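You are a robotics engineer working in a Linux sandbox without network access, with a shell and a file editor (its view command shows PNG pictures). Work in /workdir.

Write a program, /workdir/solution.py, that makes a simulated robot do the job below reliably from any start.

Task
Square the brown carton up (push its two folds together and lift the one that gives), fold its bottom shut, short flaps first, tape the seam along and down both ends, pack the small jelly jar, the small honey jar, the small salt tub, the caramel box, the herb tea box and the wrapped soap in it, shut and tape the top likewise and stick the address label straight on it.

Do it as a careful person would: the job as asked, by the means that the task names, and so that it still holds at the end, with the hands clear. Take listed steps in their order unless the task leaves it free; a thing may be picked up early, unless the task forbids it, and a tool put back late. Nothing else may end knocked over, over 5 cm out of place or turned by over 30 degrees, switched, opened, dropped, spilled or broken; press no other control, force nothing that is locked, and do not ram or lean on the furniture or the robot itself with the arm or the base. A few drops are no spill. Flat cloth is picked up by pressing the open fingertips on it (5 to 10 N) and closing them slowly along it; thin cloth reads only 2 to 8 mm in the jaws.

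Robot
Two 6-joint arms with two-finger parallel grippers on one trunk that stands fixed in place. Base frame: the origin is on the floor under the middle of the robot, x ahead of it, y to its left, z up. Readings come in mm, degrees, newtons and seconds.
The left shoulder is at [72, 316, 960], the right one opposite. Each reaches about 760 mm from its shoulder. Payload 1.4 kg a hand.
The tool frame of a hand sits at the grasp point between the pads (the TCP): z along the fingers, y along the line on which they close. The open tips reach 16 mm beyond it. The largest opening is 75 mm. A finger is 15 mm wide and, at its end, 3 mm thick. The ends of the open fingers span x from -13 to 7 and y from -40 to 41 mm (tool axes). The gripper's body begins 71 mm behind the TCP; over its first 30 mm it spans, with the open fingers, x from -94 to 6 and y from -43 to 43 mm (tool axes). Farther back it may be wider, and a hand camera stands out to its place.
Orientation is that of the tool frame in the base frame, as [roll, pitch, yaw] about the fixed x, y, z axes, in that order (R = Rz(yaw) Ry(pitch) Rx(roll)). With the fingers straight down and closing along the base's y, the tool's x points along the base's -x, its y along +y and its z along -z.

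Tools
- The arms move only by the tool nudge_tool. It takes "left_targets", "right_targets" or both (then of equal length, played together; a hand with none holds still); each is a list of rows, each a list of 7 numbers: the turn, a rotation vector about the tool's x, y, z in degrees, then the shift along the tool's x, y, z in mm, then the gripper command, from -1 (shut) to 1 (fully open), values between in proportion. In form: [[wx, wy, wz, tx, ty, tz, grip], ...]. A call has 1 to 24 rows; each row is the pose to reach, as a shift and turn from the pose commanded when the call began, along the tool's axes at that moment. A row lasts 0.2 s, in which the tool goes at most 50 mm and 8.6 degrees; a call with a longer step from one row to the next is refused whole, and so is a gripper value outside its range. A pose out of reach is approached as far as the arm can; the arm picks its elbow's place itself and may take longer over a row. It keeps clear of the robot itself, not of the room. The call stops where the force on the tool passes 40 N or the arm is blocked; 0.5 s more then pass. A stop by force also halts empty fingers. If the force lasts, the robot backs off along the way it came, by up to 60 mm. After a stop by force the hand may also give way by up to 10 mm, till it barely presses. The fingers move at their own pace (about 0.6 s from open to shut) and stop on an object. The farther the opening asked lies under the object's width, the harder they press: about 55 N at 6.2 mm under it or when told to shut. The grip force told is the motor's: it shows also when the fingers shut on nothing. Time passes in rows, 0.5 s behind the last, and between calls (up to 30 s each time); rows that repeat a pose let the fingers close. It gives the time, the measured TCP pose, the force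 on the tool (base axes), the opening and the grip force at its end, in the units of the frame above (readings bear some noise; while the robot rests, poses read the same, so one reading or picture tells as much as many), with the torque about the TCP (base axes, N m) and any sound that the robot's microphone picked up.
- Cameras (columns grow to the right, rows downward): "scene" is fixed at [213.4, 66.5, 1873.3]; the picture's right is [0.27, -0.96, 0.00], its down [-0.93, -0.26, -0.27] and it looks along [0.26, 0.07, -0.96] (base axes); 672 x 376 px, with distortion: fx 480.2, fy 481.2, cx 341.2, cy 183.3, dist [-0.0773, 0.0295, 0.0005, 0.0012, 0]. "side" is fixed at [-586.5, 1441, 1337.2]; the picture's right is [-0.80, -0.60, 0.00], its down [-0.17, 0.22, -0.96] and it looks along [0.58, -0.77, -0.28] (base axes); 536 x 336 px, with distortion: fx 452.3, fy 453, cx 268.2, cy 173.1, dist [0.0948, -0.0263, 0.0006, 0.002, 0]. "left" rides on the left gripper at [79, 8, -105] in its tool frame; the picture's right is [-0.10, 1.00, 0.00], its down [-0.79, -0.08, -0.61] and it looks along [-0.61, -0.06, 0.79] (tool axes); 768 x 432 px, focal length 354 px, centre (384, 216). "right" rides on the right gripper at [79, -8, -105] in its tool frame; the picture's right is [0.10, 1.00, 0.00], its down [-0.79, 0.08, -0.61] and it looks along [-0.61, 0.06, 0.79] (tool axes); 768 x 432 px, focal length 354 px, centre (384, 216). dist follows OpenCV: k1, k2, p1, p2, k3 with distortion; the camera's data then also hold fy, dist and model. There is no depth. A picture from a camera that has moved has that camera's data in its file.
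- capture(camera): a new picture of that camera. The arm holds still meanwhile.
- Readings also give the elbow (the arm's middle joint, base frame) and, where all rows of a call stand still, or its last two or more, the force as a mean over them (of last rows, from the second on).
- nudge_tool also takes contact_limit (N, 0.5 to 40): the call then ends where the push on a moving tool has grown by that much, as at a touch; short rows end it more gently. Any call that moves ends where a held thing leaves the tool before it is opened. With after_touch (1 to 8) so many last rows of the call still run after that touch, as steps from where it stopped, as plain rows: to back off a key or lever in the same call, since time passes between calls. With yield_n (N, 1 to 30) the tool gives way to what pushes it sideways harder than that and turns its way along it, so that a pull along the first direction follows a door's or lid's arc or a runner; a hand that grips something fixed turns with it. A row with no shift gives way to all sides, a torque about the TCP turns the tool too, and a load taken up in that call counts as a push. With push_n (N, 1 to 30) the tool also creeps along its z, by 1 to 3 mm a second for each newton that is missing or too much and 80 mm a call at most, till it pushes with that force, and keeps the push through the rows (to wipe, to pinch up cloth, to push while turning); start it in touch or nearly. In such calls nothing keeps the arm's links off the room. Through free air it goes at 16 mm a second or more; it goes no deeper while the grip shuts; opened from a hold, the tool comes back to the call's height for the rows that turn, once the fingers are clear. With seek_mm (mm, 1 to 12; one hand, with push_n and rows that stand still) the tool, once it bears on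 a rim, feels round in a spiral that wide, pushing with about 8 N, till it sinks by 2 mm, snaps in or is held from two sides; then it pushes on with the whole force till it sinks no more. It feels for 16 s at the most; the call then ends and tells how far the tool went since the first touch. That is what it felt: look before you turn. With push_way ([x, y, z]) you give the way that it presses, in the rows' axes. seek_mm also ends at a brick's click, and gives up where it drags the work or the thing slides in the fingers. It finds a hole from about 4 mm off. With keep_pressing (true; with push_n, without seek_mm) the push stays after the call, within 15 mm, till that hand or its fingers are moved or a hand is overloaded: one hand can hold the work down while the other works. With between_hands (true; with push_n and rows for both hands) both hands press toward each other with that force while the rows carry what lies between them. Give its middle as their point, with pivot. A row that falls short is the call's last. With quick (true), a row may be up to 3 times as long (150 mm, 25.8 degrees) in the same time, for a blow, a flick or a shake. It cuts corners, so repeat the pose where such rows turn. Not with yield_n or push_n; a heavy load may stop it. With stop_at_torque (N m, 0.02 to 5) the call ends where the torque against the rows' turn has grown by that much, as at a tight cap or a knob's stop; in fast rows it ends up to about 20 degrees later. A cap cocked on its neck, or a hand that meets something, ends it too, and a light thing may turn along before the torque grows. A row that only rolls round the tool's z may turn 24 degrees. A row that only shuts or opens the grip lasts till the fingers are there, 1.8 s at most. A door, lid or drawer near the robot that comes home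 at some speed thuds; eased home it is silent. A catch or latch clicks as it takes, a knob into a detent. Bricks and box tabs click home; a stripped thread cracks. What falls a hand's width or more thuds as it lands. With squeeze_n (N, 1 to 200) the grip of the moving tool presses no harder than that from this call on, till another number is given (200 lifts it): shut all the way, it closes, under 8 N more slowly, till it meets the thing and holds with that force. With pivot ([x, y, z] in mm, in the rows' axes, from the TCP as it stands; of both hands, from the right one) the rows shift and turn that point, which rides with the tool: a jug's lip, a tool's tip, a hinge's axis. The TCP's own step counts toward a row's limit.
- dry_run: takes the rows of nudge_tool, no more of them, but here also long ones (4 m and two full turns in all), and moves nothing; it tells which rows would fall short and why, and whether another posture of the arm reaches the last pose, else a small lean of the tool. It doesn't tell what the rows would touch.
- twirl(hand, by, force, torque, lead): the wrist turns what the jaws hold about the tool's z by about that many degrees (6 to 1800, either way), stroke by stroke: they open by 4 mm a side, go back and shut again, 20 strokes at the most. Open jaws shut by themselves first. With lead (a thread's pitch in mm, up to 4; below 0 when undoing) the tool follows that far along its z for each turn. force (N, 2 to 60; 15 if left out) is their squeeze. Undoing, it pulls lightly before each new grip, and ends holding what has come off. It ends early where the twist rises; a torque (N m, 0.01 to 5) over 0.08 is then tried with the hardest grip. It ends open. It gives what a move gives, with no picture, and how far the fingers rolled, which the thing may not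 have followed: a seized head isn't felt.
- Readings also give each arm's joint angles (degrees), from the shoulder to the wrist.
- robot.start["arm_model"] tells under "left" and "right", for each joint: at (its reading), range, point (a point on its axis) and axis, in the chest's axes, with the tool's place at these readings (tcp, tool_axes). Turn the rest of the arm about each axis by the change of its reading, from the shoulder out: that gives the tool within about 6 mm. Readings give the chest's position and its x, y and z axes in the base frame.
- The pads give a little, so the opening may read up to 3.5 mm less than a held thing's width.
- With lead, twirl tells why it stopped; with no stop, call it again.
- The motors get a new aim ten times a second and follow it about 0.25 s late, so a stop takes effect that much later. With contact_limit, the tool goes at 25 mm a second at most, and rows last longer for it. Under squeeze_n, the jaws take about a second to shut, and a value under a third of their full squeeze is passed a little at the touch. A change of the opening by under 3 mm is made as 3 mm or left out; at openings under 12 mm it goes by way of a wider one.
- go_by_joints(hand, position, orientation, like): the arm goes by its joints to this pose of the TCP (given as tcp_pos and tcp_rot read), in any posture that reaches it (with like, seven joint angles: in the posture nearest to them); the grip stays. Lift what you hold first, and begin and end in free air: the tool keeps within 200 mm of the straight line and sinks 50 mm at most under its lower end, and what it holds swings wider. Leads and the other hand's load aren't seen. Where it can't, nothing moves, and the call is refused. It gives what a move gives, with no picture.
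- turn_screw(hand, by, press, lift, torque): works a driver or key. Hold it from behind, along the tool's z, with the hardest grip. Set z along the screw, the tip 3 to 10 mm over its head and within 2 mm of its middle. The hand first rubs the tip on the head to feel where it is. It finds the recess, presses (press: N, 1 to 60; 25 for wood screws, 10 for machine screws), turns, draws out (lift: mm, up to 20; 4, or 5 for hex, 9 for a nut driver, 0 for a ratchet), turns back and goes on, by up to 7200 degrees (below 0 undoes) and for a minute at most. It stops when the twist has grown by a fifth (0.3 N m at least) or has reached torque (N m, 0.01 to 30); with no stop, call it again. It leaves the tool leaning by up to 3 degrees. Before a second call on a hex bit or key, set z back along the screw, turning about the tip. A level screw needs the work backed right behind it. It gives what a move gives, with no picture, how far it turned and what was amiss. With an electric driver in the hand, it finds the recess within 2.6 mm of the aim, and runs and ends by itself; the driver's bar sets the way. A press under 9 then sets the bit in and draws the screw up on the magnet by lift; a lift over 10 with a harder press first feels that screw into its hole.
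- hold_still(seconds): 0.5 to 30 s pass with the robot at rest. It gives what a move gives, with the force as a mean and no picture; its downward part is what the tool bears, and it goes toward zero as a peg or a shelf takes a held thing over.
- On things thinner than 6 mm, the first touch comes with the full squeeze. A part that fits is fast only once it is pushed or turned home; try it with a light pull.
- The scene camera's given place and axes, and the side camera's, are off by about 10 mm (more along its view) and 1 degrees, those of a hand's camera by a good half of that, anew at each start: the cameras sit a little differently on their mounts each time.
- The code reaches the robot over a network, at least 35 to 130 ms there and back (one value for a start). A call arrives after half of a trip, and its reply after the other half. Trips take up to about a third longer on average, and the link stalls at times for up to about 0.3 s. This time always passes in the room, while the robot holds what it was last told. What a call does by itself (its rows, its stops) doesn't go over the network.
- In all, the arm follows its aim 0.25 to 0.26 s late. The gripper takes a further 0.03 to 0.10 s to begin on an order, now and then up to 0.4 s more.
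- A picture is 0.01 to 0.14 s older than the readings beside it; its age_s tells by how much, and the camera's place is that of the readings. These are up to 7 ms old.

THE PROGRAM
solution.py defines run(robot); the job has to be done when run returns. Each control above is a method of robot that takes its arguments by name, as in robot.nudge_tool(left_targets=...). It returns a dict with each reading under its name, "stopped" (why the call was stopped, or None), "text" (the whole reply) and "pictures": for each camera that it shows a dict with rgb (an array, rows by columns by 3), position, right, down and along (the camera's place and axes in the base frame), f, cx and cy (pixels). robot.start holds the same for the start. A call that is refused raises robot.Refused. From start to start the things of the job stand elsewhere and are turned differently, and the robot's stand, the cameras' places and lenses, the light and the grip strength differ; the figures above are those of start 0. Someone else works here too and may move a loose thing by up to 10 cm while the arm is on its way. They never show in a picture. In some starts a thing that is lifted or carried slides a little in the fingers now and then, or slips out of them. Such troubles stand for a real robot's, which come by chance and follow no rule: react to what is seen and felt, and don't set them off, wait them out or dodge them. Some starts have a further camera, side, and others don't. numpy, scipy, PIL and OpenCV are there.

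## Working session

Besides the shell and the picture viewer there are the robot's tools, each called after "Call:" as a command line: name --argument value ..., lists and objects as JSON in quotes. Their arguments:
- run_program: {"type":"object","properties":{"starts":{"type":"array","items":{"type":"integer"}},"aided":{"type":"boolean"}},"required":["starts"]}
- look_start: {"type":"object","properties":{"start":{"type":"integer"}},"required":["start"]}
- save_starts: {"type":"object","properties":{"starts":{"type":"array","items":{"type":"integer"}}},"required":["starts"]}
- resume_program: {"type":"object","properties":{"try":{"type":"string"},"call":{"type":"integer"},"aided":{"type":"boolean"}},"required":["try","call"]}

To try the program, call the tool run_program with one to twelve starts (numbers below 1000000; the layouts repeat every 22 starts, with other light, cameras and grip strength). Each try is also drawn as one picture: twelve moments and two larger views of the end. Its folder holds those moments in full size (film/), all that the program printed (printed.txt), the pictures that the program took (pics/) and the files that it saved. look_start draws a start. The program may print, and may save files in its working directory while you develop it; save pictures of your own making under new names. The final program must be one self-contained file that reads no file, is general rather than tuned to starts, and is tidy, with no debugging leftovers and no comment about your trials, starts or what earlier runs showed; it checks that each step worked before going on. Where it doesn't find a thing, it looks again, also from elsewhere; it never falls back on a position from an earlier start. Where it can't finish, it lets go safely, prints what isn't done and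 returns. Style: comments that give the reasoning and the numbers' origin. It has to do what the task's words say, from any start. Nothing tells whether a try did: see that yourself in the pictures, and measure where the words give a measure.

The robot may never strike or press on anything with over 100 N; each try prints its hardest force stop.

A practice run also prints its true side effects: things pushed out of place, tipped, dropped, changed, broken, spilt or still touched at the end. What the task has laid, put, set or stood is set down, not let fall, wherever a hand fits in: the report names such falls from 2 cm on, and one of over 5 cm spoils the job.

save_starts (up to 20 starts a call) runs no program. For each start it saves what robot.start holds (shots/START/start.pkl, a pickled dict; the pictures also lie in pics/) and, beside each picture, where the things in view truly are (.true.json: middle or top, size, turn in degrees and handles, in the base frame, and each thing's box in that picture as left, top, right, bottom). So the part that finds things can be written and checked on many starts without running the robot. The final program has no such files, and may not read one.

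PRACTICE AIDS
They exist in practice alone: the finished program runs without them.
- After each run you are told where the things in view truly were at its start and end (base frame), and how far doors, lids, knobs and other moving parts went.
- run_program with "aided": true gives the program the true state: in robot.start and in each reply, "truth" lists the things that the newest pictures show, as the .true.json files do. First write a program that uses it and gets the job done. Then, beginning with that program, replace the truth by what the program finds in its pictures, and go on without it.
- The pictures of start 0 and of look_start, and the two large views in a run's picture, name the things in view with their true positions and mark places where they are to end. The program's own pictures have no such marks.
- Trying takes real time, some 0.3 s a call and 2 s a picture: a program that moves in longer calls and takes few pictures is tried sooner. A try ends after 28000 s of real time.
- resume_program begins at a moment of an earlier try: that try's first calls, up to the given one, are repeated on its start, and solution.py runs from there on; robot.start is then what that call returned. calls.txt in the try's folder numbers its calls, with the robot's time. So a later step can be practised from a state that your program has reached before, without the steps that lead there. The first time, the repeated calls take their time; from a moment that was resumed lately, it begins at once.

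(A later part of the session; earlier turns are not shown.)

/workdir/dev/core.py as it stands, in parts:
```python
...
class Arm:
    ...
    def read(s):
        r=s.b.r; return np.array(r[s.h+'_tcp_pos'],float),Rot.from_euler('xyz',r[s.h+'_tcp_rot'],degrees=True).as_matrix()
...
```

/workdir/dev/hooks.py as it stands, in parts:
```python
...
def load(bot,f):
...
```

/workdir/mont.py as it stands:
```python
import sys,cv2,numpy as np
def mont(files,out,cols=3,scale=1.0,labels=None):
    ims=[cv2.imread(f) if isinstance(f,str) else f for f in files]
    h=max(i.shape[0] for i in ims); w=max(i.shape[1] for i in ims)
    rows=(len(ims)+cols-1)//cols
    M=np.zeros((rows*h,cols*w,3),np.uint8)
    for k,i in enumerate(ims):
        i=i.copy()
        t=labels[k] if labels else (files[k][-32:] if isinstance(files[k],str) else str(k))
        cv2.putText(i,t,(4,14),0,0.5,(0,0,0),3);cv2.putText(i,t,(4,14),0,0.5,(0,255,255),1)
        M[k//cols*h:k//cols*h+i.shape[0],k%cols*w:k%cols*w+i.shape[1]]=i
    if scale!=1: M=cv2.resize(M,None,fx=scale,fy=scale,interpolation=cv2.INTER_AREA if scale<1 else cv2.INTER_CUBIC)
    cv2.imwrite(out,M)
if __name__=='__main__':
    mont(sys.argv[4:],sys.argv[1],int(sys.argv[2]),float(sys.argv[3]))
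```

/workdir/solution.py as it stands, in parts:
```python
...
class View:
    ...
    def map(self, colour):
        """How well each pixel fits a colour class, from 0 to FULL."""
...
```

```bash
cd /workdir && cat src/l_label.py; cat src/c_see.py | sed -n 1,140p
```

```text
# =====================================================================================
# The label. It is taken by the end that overhangs its feeder, and laid along one long flap as the instructions show.
# =====================================================================================
FREE = 99.0  # its length beyond the fingertips
SAG = 13.0  # how much steeper than the fingers it hangs
SPOT = V(0, 33, 0)  # its middle on the carton's top


def label_axes(az, lean, side):
    return frame(toward(az) * cosd(lean) - Z * sind(lean), side * Z)


def take_label(bot):
    """Takes the label over the carton. Tells on which side of the hand its face is."""
    L, label, carton = bot.left, bot.label, bot.carton

    def way(lean, side):
        p, d = local(label.x, (57 - FREE, 0, label.height)), toward(label.x[2])
        return V(p - d * 28 + Z * 8, p - d * 18, p, p + d * 15 + Z * 60, p + d * 15 + Z * 110), label_axes(label.x[2], lean, side)

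    def merit(lean, side):
        ps, R = way(lean, side)
        return bot.rate(L, (ps - R @ TIP)[None], R, 36, bot.obstacles(label))[0] - 0.3 * lean

    for _ in range(3):
        lean, side = max(((lean, side) for lean in range(15, 46, 5) for side in (1, -1)), key=lambda choice: merit(*choice))
        hover(bot, label, lambda: {L: (way(lean, side)[0][0], way(lean, side)[1], opening(36), TIP)})
        ps, R = way(lean, side)
        bot.play({L: L.plan([(p, R) for p in ps[1:3]], TIP, step=10)})
        bot.play({L: L.plan([(None, None, -1)])}, squeeze_n=200)
        bot.play({L: L.plan([(p,) for p in ps[3:]], TIP, step=12)})
        L.held = V(*[(*(TIP + V(x, 0, z)), 22) for x in (-20, 20) for z in (20, 50, 80)])
        hover(bot, carton, lambda: {L: (over_label(carton, 30 + SAG) + Z * 25, label_axes(carton.x[2], 30, side), None, TIP)},
              [bot.right])
        total, count = sightings([bot.look()], white, local(label.x, label.probes()[0][0]))
        LOG('   feeder', total.sum(), count.sum())  #D
        if total.sum() <= 0.3 * count.sum():
            return side
        L.held = None
    raise Failed('the label did not come off its feeder')


def on_top(carton, along, left=0, up=0):
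    """A point given from the middle of the label's place."""
    return carton.top + rot(Z, carton.x[2]) @ (SPOT + V(along, left, up))


def over_label(carton, slope):
    """The fingertips' place when the label's far end is on its spot and the label rises from there at this slope."""
    return on_top(carton, 57 - FREE * cosd(slope), up=3 + FREE * sind(slope))


def lay_label(bot, side):
    """The far end touches first. From then on the fingers come down round it, so that the label neither drags nor buckles.

    The right fingertips hold it while the left ones slip off.
    """
    L, R, carton = bot.left, bot.right, bot.carton
    lt(bot, 'scene', 'right')  #D
    bot.play({L: L.plan([(over_label(carton, slope), label_axes(carton.x[2], 30, side)) for slope in (30 + SAG, 35, 26, 17, 9, 2)],
                        TIP, rows=3)})
    L.held = None
    A = R.reaching(leaning(30, carton.x[2] + 120, carton.x[2] - 60), on_top(carton, 40), on_top(carton, 40, up=35), point=TIP)
    bot.go(R, on_top(carton, 40, up=35), A, -1, point=TIP)
    bot.play({R: R.plan([(on_top(carton, 40), None, None, -2 * Z), (None, None, None, -8 * Z)], TIP, rows=3)})
    bot.move(L, over_label(carton, 2) + Z * 6, grip=opening(14), point=TIP, rows=3)
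    bot.move(L, over_label(carton, 2) + Z * 8 - toward(carton.x[2]) * 45, point=TIP, step=8)
    lift(bot, L, R, height=30)
    lt(bot, 'scene', 'left')  #D


def rub_label(bot, side):
    """Rubs the label on in lines as wide as a finger. That would drag the carton, so the right hand weighs it down."""
    L, R, carton = bot.left, bot.right, bot.carton
    A, drag, spot = label_axes(carton.x[2], 45, side), -2 * toward(carton.x[2]), on_top(carton, 75, -75)
    bot.move(R, spot + Z * 25, R.reaching(R.aim[1], spot, point=TIP), point=TIP)
    bot.play({R: R.plan([(spot, None, None, -2 * Z), (None, None, None, -18 * Z)], TIP, rows=3)})
    spot = R.at(TIP)
    for left in (0, 15, -15, 30, -30):
        bot.move(L, on_top(carton, 52, left, 18), A, -1, point=TIP)
        bot.play({L: L.plan([(on_top(carton, 52, left, 1), A, None, -Z), (None, None, None, -5 * Z)]
                            + [(on_top(carton, along, left, 1), None, None, drag - 5 * Z) for along in (25, 0, -25, -52)]
                            + [(on_top(carton, -58, left, 18), None, None, 0 * X)], TIP, rows=2)})
        if norm(R.at(TIP) - spot) > 10:
            break
    lift(bot, L, R, height=40)
    watch(bot, L, R)
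    lt(bot, 'scene', 'left', 'right')  #D


def stick_label(bot):
    for _ in range(3):
        if astray(bot.carton, bot.places['top']) > 60:
            shift_parcel(bot, bot.places['top'])
    side = take_label(bot)
    lay_label(bot, side)
    rub_label(bot, side)
    follow(bot, bot.carton, None, *bot.arms)
    stuck = Label(bot.carton.top[2] - TABLE)
    seen = stuck.confirm([bot.look(camera) for camera in (None, *bot.arms)], [], on_top(bot.carton, 0) * LEVEL + Z * bot.carton.x[2])
    LOG('   label', seen, stuck.support, stuck.x - bot.carton.x[:3])  #D
    if not seen or abs(stuck.x[2] - bot.carton.x[2]) > 8:
        raise Failed('the label does not lie straight on the carton')
# =====================================================================================
# Seeing. Things are unions of convex parts, and their outlines are fitted to colour edges.
# The same fit, with the arms' errors set free, calibrates the arms and the cameras.
# =====================================================================================
FULL = 190  # colour classes are kept as bytes, with room for a third more than a full match


class View:
    """One picture, scaled so that the grey table reads (1, 1, 1), and its camera's place."""

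    def __init__(self, picture, bot, arm=None):
        self.K = np.array([[picture['f'], 0, picture['cx']],
                           [0, picture.get('fy', picture['f']), picture['cy']], [0, 0, 1.0]])
        raw = np.asarray(picture['rgb'], np.uint8)
        if picture.get('dist') is not None:
            raw = cv2.undistort(raw, self.K, np.asarray(picture['dist'], float))
        self.raw, self.arm, self.maps = raw, arm, {}
        u, _, vt = np.linalg.svd(np.c_[picture['right'], picture['down'], picture['along']])
        self.told = np.asarray(picture['position'], float), u @ vt
        self.postures = [(a, a.joints(), a.gap) for a in bot.arms]
        if arm:
            q = arm.joints()
            self.q, self.gap, self.torque = q - PLAY * arm.lag / STICTION, arm.gap, arm.torque(q, arm.push)
            p, R, _ = forward(arm.side, q)
            self.mount = R.T @ (self.told[0] - p), R.T @ self.told[1]
        self.error = arm.error if arm else bot.scene_error
        self.place()
        self.grey = self.table_grey(bot.greys.setdefault(arm.name if arm else 'scene', []))

    @property
    def rgb(self):
        return cv2.GaussianBlur(self.raw.astype(np.float32), (0, 0), 0.7) / self.grey

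    def pose(self, error):
        if not self.arm:
            return self.told[0] + error[:3], rv(error[3:]) @ self.told[1]
        p, R, _ = forward(self.arm.side, self.q + error[OFFSET] + error[FLEX] * self.torque)
        T, shift = self.arm.foot(error)
        return T @ (p + R @ (self.mount[0] + error[CAM_SHIFT])) + shift, T @ R @ rv(error[CAM_TURN]) @ self.mount[1]

    def place(self):
        """Takes up the present calibration, and marks what the robot itself hides."""
        self.eye, self.axes = self.pose(self.error)
        self.hidden = np.where(self.raw.max(-1) == 0, 1, 0).astype(np.uint8)
        for arm, q, gap in self.postures:
            middles, radii = arm.balls(q, gap)
            skip = HAND_BALLS if arm is self.arm else 0
            for pixel, depth, r in zip(*self.project(middles[skip:]), radii[skip:]):
                if depth > 1.5 * r and abs(pixel).max() < 3000:
                    cv2.circle(self.hidden, tuple(map(int, pixel)), int(self.K[0, 0] * (r + 10) / depth), 1, -1)
        if self.arm:
            g = self.gap / 2
            finger = [(7, g - 2, 19), (7, g + 5, 19), (-12, g - 2, 17), (-26, g - 2, -20), (-92, g - 2, -50),
                      (8, g + 32, -50), (8, g + 32, -72), (8, g - 2, -72)]
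            slides = [(x, y, z) for x in (8, -94) for y in (-g - 30, g + 30) for z in (-60, -72)]
            for part in (V(*finger), V(*finger) * V(1, -1, 1), V(*slides)):
                Q = (part - self.mount[0] - self.error[CAM_SHIFT]) @ self.mount[1] @ self.K.T
                fill(self.hidden, Q[:, :2] / Q[:, 2:])

    def project(self, points):
        Q = (points - self.eye) @ self.axes @ self.K.T
        return Q[..., :2] / np.maximum(Q[..., 2:], 1), Q[..., 2]

    def ray(self, pixels):
        return np.c_[pixels, np.ones(len(pixels))] @ np.linalg.inv(self.K).T @ self.axes.T

    def sample(self, image, points):
        """The picture's values at these points, and which of the points are in sight."""
        pixels, depth = self.project(points)
        height, width = self.hidden.shape
        u, v = np.rint(np.clip(pixels, -1, 2000)).astype(int).T
        u, v = u.T, v.T
        seen = (depth > 30) & (u >= 0) & (v >= 0) & (u < width) & (v < height)
        u, v = u * seen, v * seen
        return image[v, u], seen & (self.hidden[v, u] == 0)

    def table_grey(self, known):
        """The table's colour. A camera keeps its cast, so a picture with little table in it takes that of the others."""
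        rgb, seen = self.sample(self.raw, grid(np.arange(330, 760, 8), np.arange(-540, 640, 8), [TABLE]))
        rgb = rgb[seen] + 1.0
        dull = rgb[(np.ptp(rgb, axis=1) < 0.22 * rgb.max(1)) & (rgb.max(1) > 50)]
        if len(dull) > 100:
            known.append(np.median(dull, 0))
        return np.float32(known[-1] if len(dull) > 100 else np.median(known or self.raw.reshape(-1, 3), 0))

    def map(self, colour):
        """How well each pixel fits a colour class, from 0 to FULL."""
        if colour not in self.maps:
            r, g, b = np.moveaxis(self.rgb, -1, 0)
            total = r + g + b + 0.3  # the constant keeps the grain of dark pixels out
            self.maps[colour] = (FULL * colour((r - b) / total, (2 * g - r - b) / total, total / 3.3)).astype(np.uint8)
        return self.maps[colour]


def sightings(views, colour, points):
    """The sum of a colour class over the views that show each point, and their number."""
    samples = [view.sample(view.map(colour), points) for view in views]
    return sum(value * seen / FULL for value, seen in samples), sum(seen for _, seen in samples)


def fill(image, pixels):
    hull = cv2.convexHull(np.clip(pixels * 4, -30000, 30000).astype(np.int32))
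    cv2.fillConvexPoly(image, hull, 1, shift=2)


def ramp(x, zero, one):
    return np.clip((x - zero) / (one - zero), 0, 1)


class Thing:
    """Something to be seen: x holds its pose, `spread` how far a fit may expect to move each entry."""
    spread = V(25, 25, 15)
    reaches, enough = (12, 8, 5, 3), (0.45, 15)  # for a fit: the search widths, and the least support and points
    yaws, turns = (0,), (0,)  # the headings that a search tries, and those that the fits after it add
    farthest = 960  # the x up to which it is searched for

    def __init__(self, name, colour, x=None):
        self.name, self.colour, self.x = name, colour, x
        self.support = 0.0  # the share of its visible outline that the last fit found
        self.found = 0  # the number of outline points that it found

    @property
    def p(self):
        return V(self.x[0], self.x[1], TABLE)

    def parts(self, x):
        raise NotImplementedError

    def search(self, views, poses):
        """Scores poses by the thing's probes: groups of (points in its axes, colour, wanted 1 or 0).

        Each group gives the mean agreement over all sightings of its points; the worst group counts most.
        """
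        score, alive = np.ones(len(poses)), np.arange(len(poses))
        for points, colour, wanted in self.probes():
            for some in np.array_split(alive, len(alive) // 8000 + 1):
                along = toward(poses[some, 2])[:, None]
                world = (poses[some, None] * LEVEL + along * points[:, :1]
                         + np.cross(Z, along) * points[:, 1:2] + Z * (TABLE + points[:, 2:]))
                total, count = (a.sum(1) for a in sightings(views, colour, world))
```

```bash
cd /workdir && cat > dev/tapes.py <<'E'
"""tapes.py RUN: crops of the program's own pictures after each taping -> v/tapes_RUN_k.png"""
import glob,os,sys,json,cv2,numpy as np
sys.path.insert(0,'/workdir'); from mont import mont
run=sys.argv[1]
def crop(f,size=(330,250)):
    im=cv2.imread(f); c=json.load(open(f[:-3]+'json'))
    b,g,r=[im[...,i].astype(float) for i in range(3)]
    m=((r-b)/(r+g+b+30)>0.16)&(r>60)&(g>0.45*r)&(g<0.9*r)
    A=np.c_[c['right'],c['down'],c['along']]; P=np.array([[x,y,z] for x in(380,620) for y in(-220,90) for z in(730,900)],float)
    Q=(P-c['position'])@A; ok=Q[:,2]>40; px=Q[ok,:2]/Q[ok,2:]*c['f']+[c['cx'],c['cy']]
    z=np.zeros(m.shape,np.uint8); cv2.fillConvexPoly(z,cv2.convexHull(np.clip(px,-5000,5000).astype(np.int32)),1)
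    m=cv2.morphologyEx((m&(z>0)).astype(np.uint8),cv2.MORPH_OPEN,np.ones((7,7)))
    n,l,st,_=cv2.connectedComponentsWithStats(cv2.dilate(m,np.ones((5,5))))
    if n<2: return cv2.resize(im,size)
    x,y,w,h,_=st[1+st[1:,4].argmax()]; s=max(w/size[0],h/size[1])*1.15; cx,cy=x+w/2,y+h/2
    return cv2.warpAffine(im,np.array([[1/s,0,size[0]/2-cx/s],[0,1/s,size[1]/2-cy/s]]),size,flags=cv2.INTER_CUBIC)
rows=[]
for d in sorted(glob.glob(f'/workdir/runs/{run}_start*')):
    ps={int(os.path.basename(f).split('_')[0]):f for f in glob.glob(d+'/pics/*.png')}
    cam=lambda n: ps[n].split('_')[-1][0] if n in ps else '-'
    hits=[n for n in sorted(ps) if ''.join(cam(n+i) for i in range(-1,8))=='-r-slrslr' and n>300]
    print(d,hits)
    for k,n in enumerate(hits):
        rows.append(([crop(ps[n+i]) for i in(0,5,6,7)],[f'{d[-3:]} #{k} {t}' for t in('peek','scene','left','right')]))
per=5
for k in range(0,len(rows),per):
    mont([i for r in rows[k:k+per] for i in r[0]],f'/workdir/v/tapes_{run}_{k//per}.png',4,1,[i for r in rows[k:k+per] for i in r[1]])
E
python3 dev/tapes.py 123; ls v/tapes_123*
```

```text
/workdir/runs/123_start132 [368, 769]
/workdir/runs/123_start133 [352, 752]
/workdir/runs/123_start134 [371, 769]
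/workdir/runs/123_start135 [489, 946]
/workdir/runs/123_start136 [400, 815]
/workdir/runs/123_start137 [400, 918]
/workdir/runs/123_start138 [362, 772]
/workdir/runs/123_start139 [369, 486, 885]
/workdir/runs/123_start140 [364]
/workdir/runs/123_start142 [361, 774]
/workdir/runs/123_start143 [341, 742]
/workdir/runs/123_start144 [402, 812]
v/tapes_123_0.png
v/tapes_123_1.png
v/tapes_123_2.png
v/tapes_123_3.png
v/tapes_123_4.png
```

View /workdir/v/tapes_123_0.png

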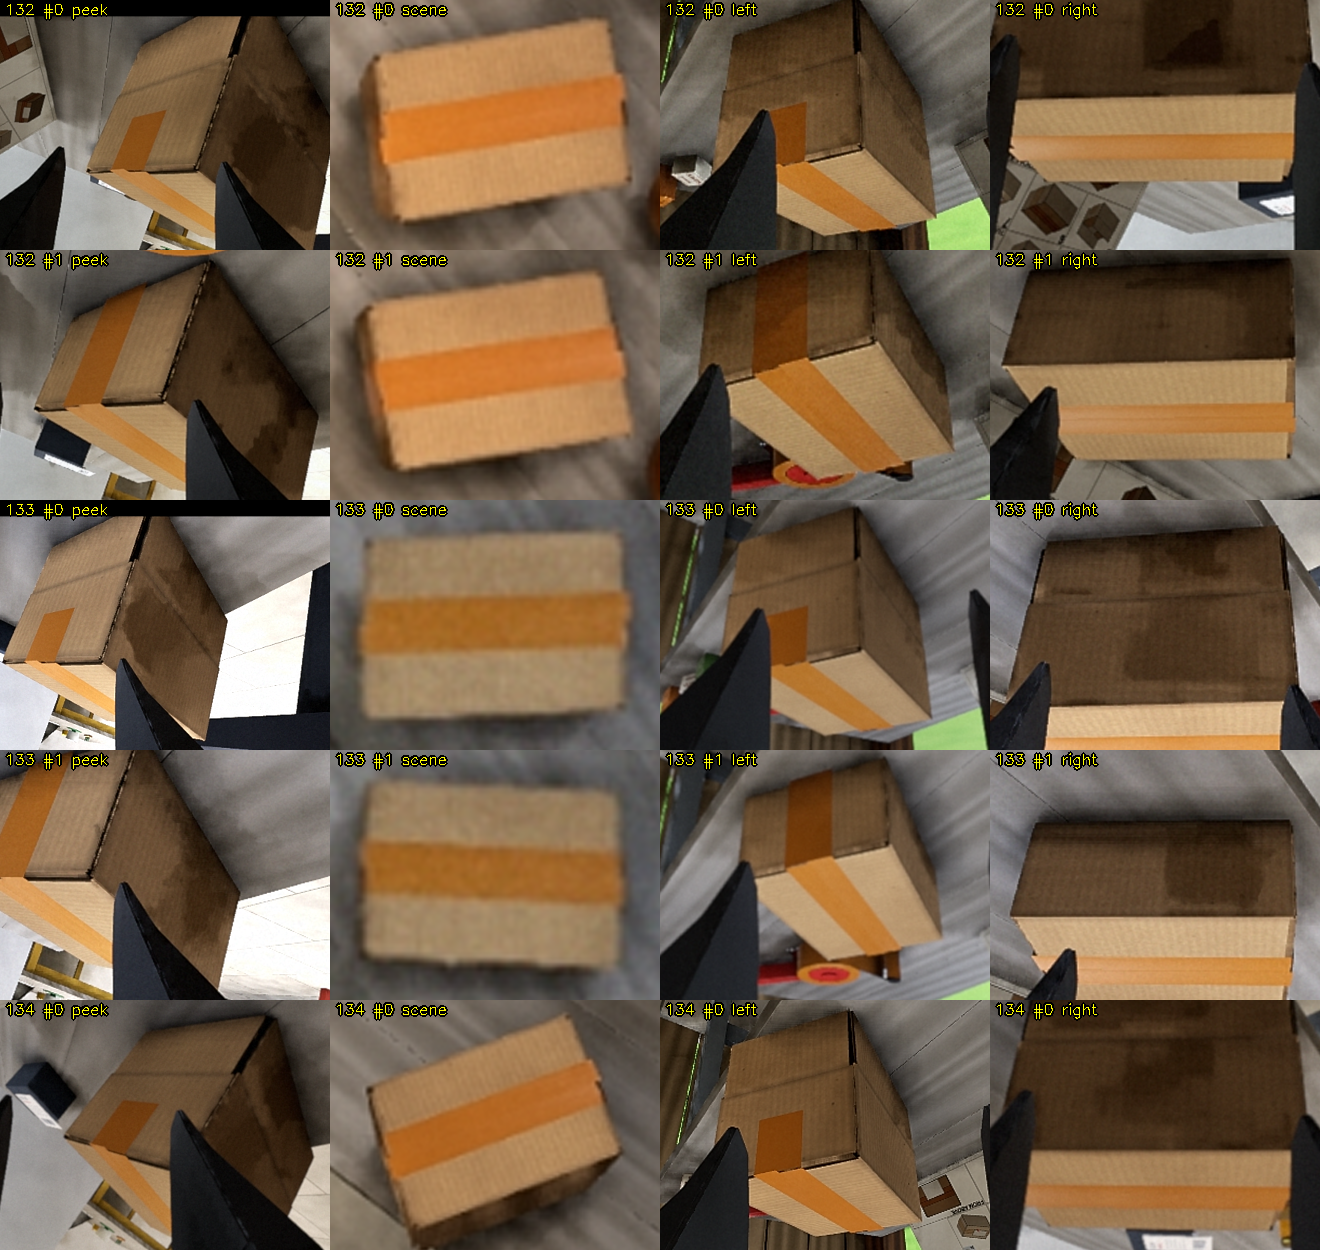

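View /workdir/v/tapes_123_1.png

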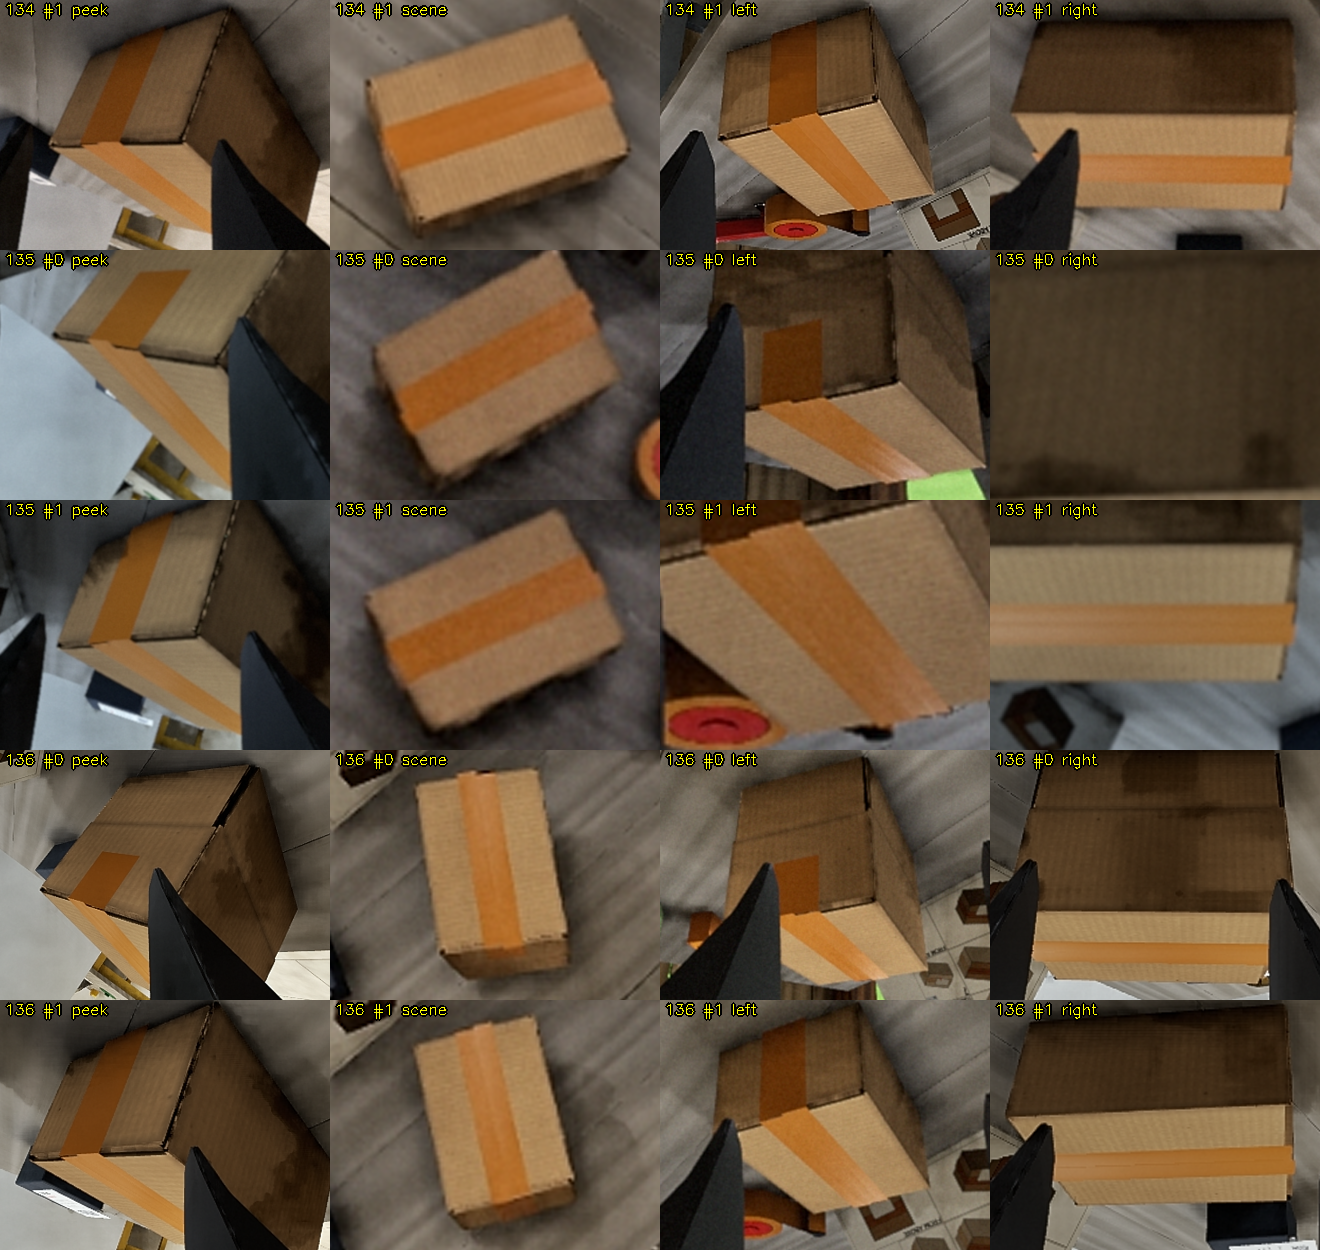

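View /workdir/v/tapes_123_2.png

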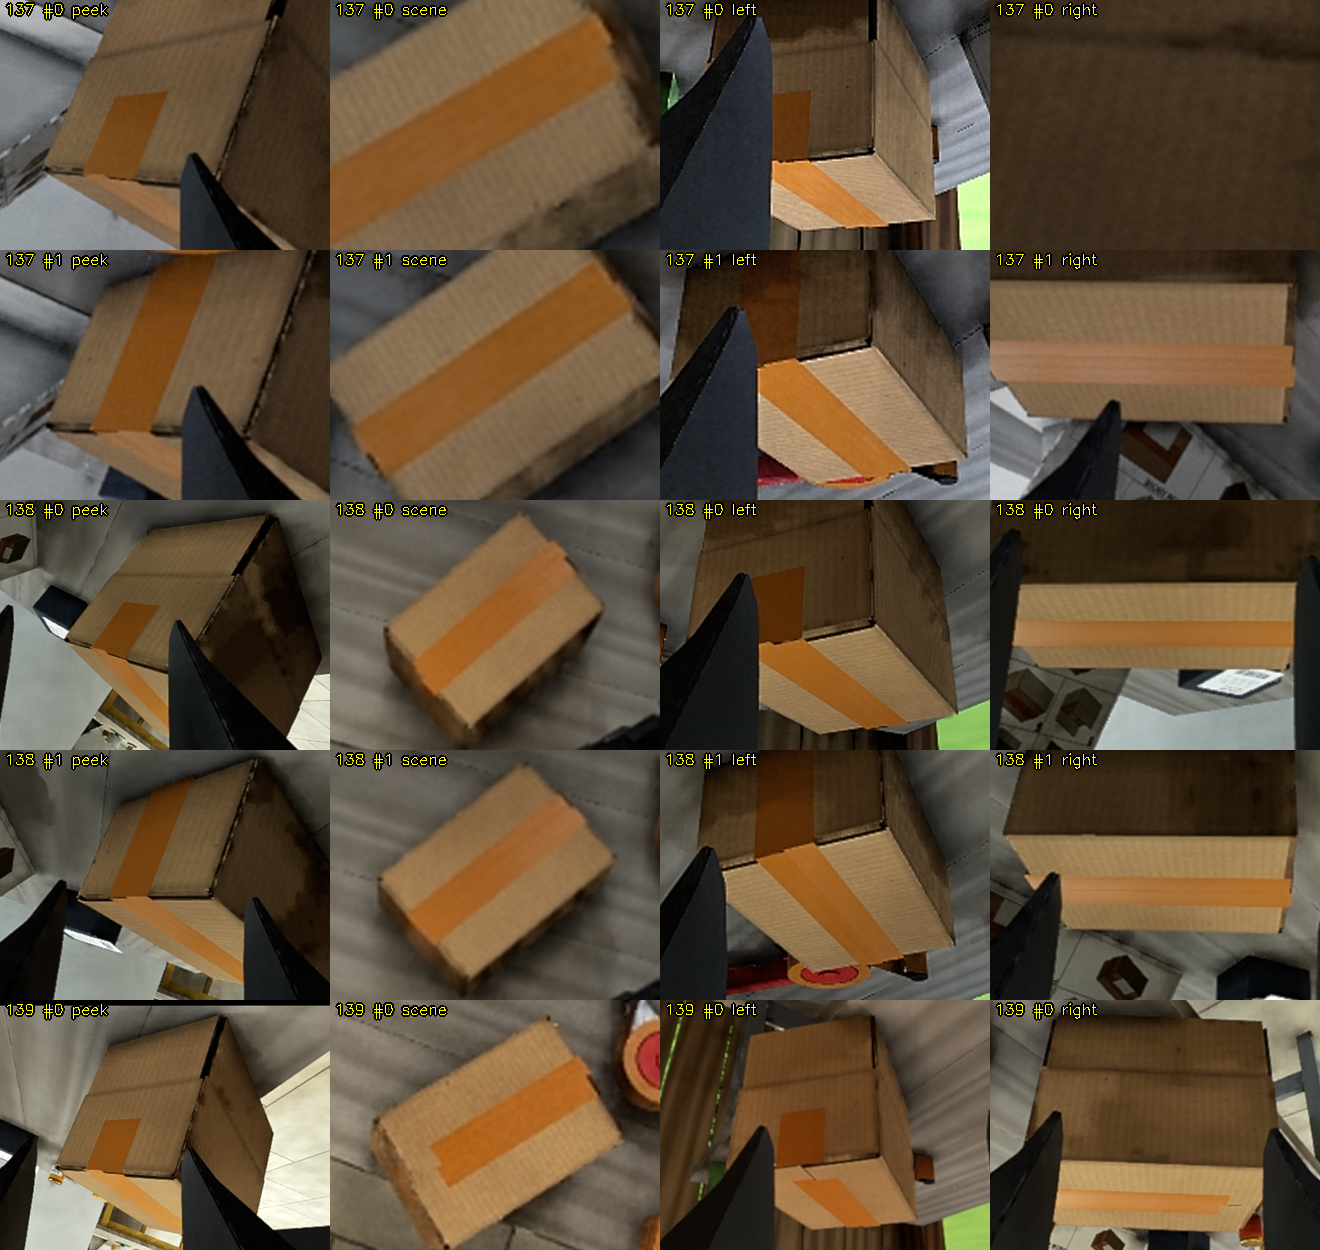

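View /workdir/v/tapes_123_3.png

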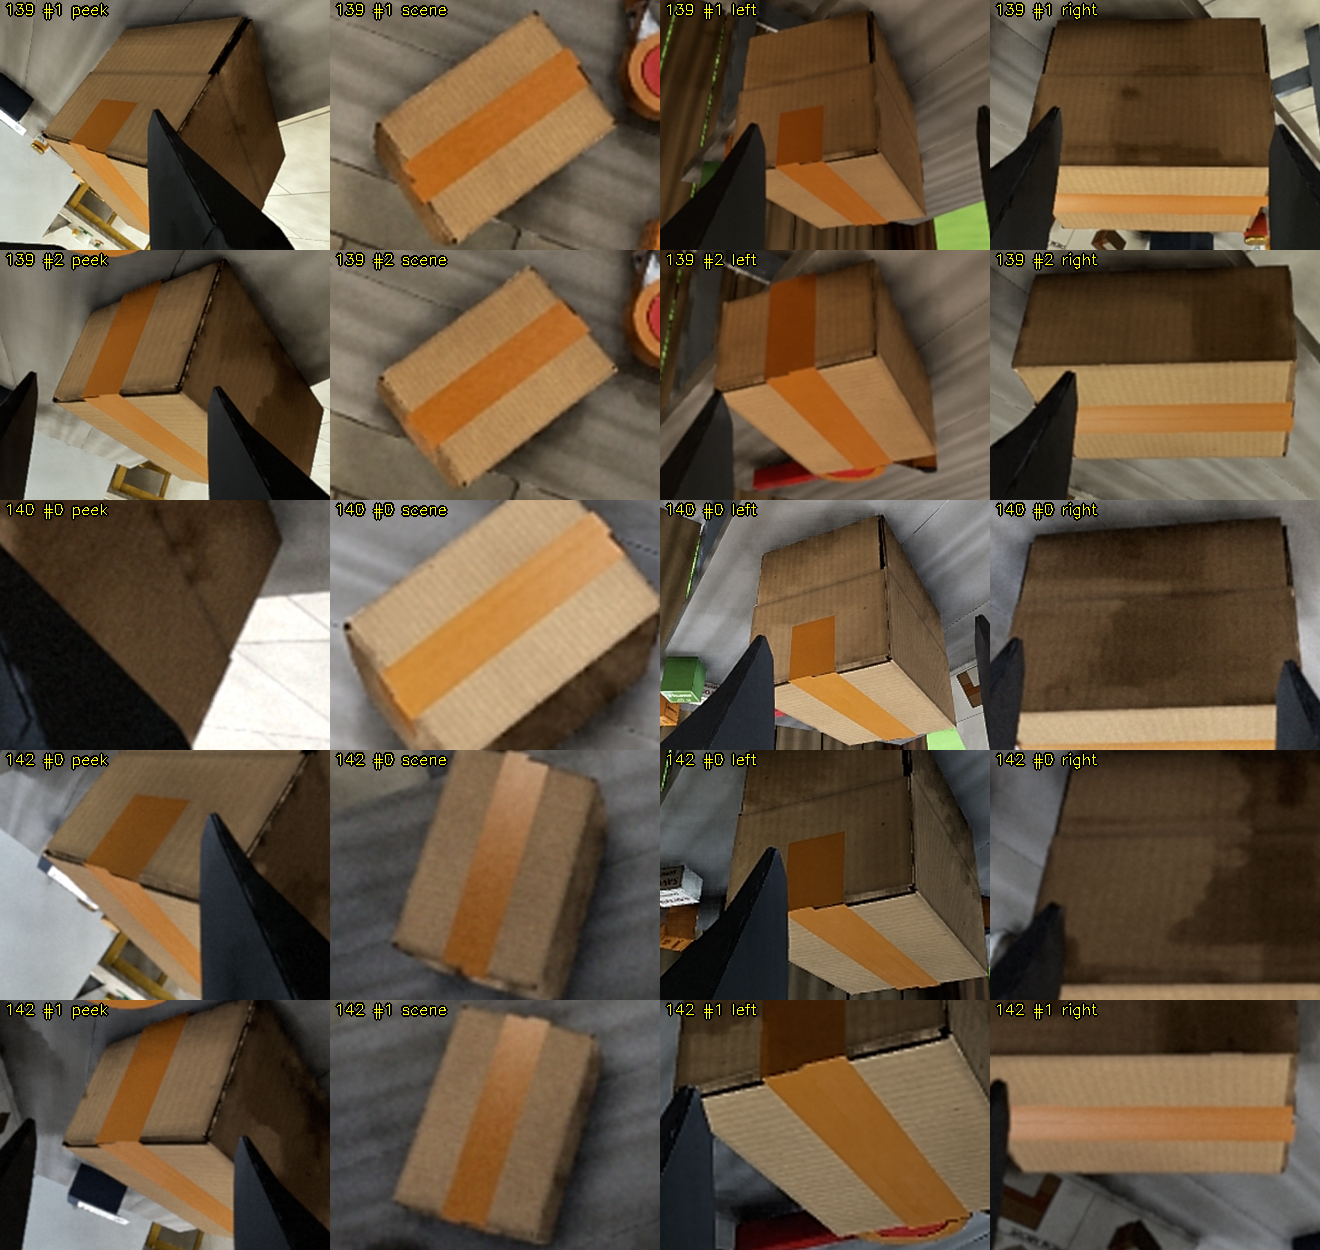

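View /workdir/v/tapes_123_4.png

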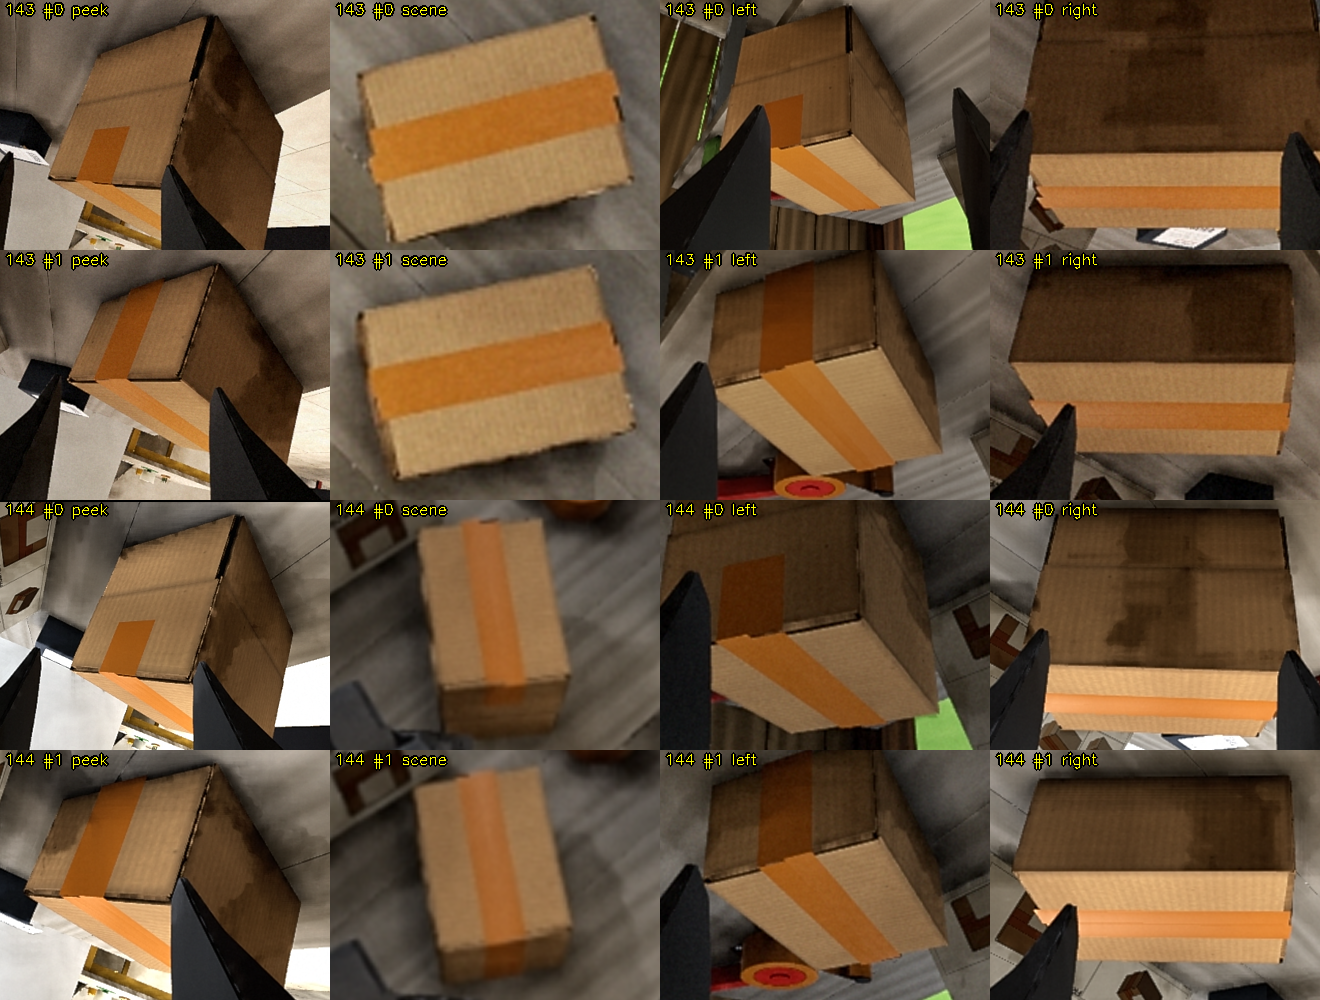

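```bash
cd /workdir && ls runs/123_start140/pics | grep png | sort -n | awk -F_ '$1>=755 && $1<=775' | tr '\n' ' '; python3 mont.py v/t140.png 3 0.6 runs/123_start140/pics/364_right.png runs/123_start140/pics/76[45]_right.png runs/123_start140/pics/770_scene.png runs/123_start140/pics/771_left.png runs/123_start140/pics/772_right.png
python3 - <<'E'
import sys,glob,os,json,cv2,numpy as np
sys.path.insert(0,'/workdir'); from mont import mont
ims=[];lab=[]
for d in sorted(glob.glob('/workdir/runs/123_start*')):
    f=max(glob.glob(d+'/pics/*_scene.png'),key=lambda f:int(os.path.basename(f).split('_')[0]))
    c=json.load(open(f[:-3]+'json')); im=cv2.imread(f)
    P=np.array([530,-130,790.]); Q=(P-c['position'])@np.c_[c['right'],c['down'],c['along']]
    u,v=Q[:2]/Q[2]*c['f']+[c['cx'],c['cy']]; s=c['f']/Q[2]*620/320
    ims.append(cv2.warpAffine(im,np.array([[1/s,0,160-u/s],[0,1/s,150-v/s]]),(320,300),flags=cv2.INTER_CUBIC)); lab.append(d[-3:])
mont(ims,'/workdir/v/end123.png',4,1,lab)
E
```

```text
760_scene.png 761_left.png 762_right.png 764_right.png 767_scene.png 768_left.png 769_right.png 770_scene.png 771_left.png 772_right.png 774_scene.png 775_left.png 
```

View /workdir/v/t140.png

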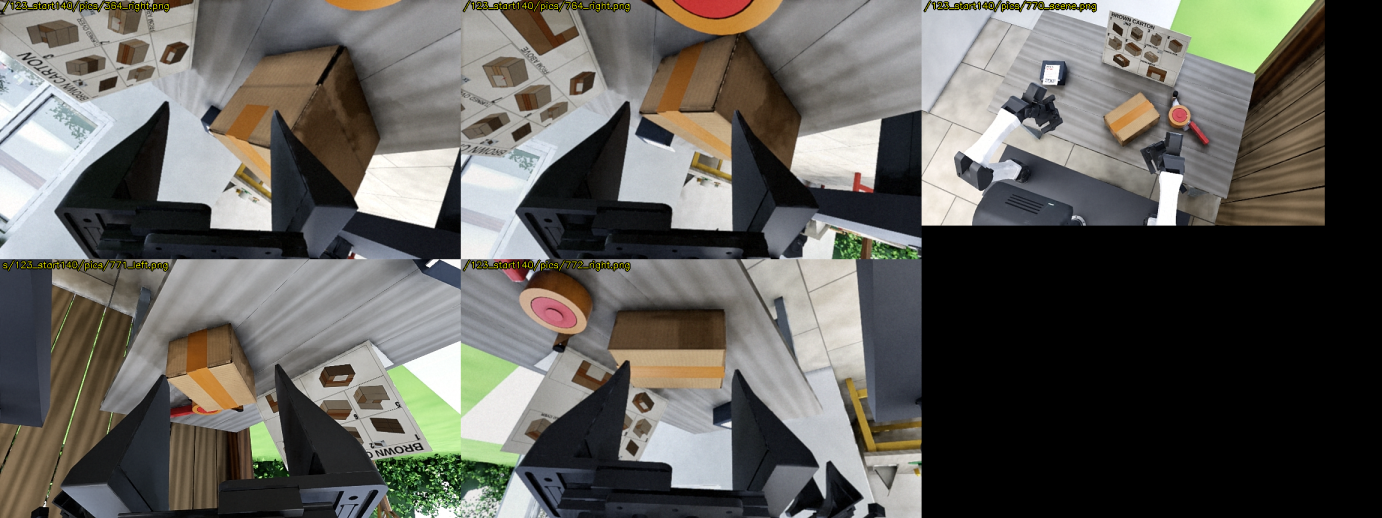

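View /workdir/v/end123.png

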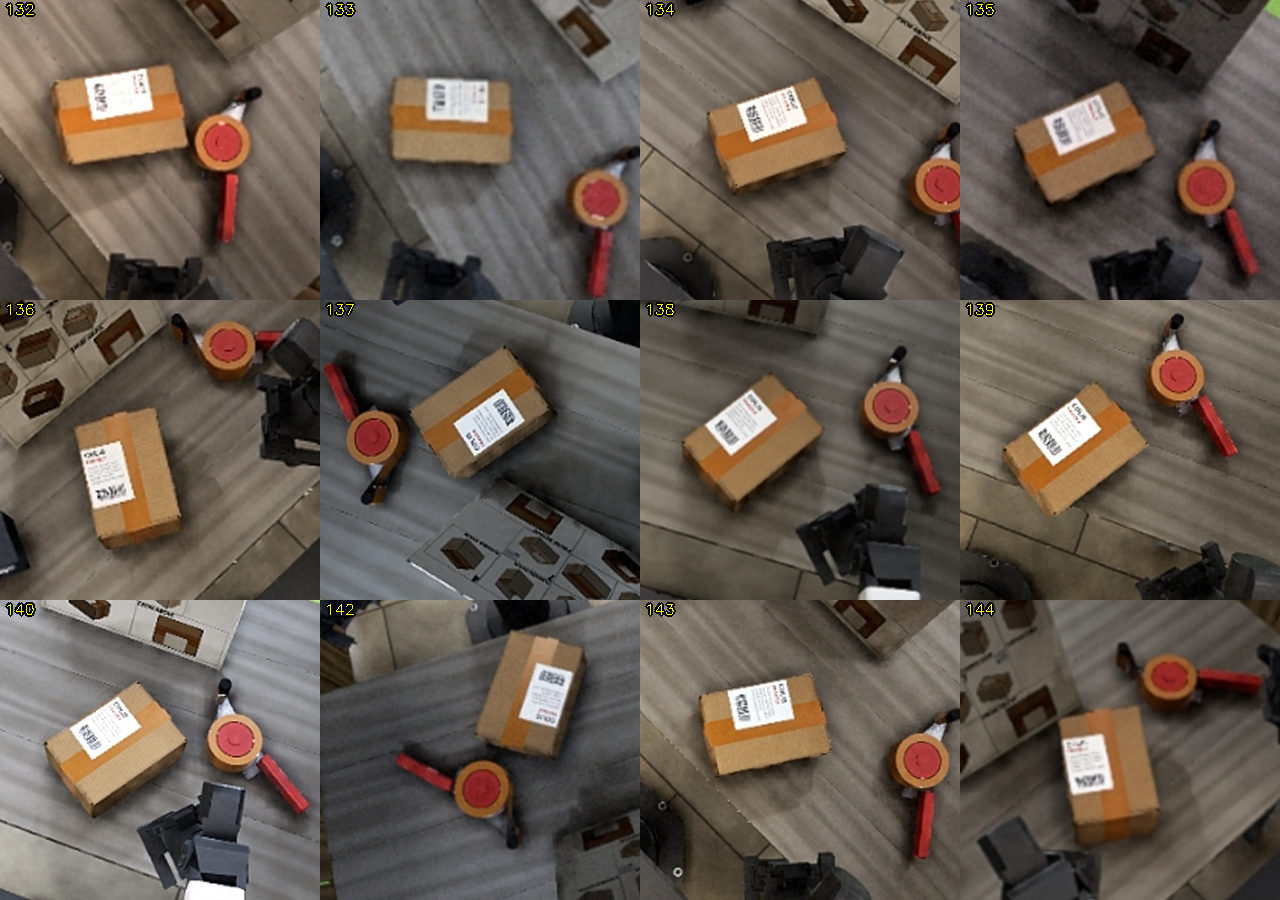

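View /workdir/runs/123_start137/film.png

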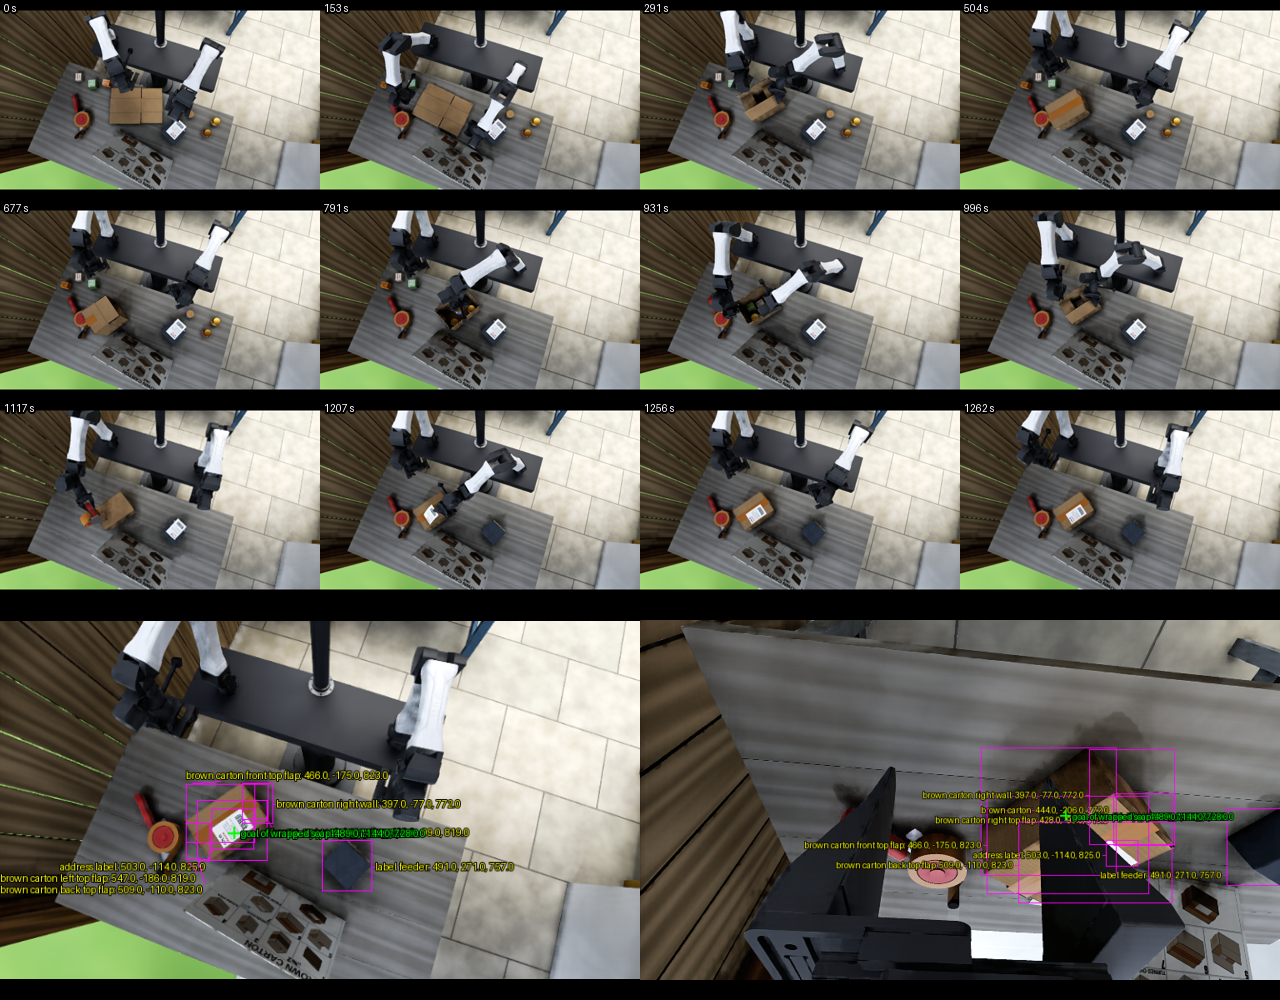

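```bash
cd /workdir
grep -n -i -E "trial|\btr(y|ies) [0-9]|start [0-9]|earlier run|in runs?\b|practice|aided|TODO|debug|layout" solution.py; python3 - <<'E'
import ast,re,collections
s=open('/workdir/solution.py').read(); t=ast.parse(s)
words=collections.Counter(re.findall(r'[A-Za-z_]\w*',s))
print('defined once only:',[n.name for n in ast.walk(t) if isinstance(n,(ast.FunctionDef,ast.ClassDef)) and words[n.name]<2 and not n.name.startswith('__')])
print('constants unused:',[x.id for n in t.body if isinstance(n,ast.Assign) for g in n.targets for x in ast.walk(g) if isinstance(x,ast.Name) and words[x.id]<2])
for f in ast.walk(t):
    if isinstance(f,ast.FunctionDef):
        st={x.id for x in ast.walk(f) if isinstance(x,ast.Name) and isinstance(x.ctx,ast.Store)}; ld={x.id for x in ast.walk(f) if isinstance(x,ast.Name) and isinstance(x.ctx,ast.Load)}
        if st-ld-{'_'}: print('unused local',f.name,st-ld-{'_'})
print([ast.unparse(n) for n in t.body if isinstance(n,(ast.Import,ast.ImportFrom))], 'longest line',max(map(len,s.splitlines())))
E
python3 -c "print([s%22 for s in (145,146,147,148,149,150,151,152,153,163,4321,98765)])"
```

```text
1208:    before, trials = thing.x, [(False, 0, 0, thing.x)]
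1211:        if thing.score < 0.015 or max(trial[:2] for trial in trials) > (True, thing.enough[0] + 0.12):
1216:            trials.append((thing.confirm(views, bot.things, pose + Z * turn), thing.support, thing.found, thing.x))
1218:    good, thing.support, thing.found, x = max(trials, key=lambda trial: trial[:2])
defined once only: ['drum']
constants unused: []
unused local fit {'count'}
unused local seal {'R'}
['import re', 'from contextlib import suppress', 'import cv2', 'import numpy as np', 'from scipy.spatial import ConvexHull', 'from scipy.spatial.transform import Rotation'] longest line 137
[13, 14, 15, 16, 17, 18, 19, 20, 21, 9, 9, 7]
```

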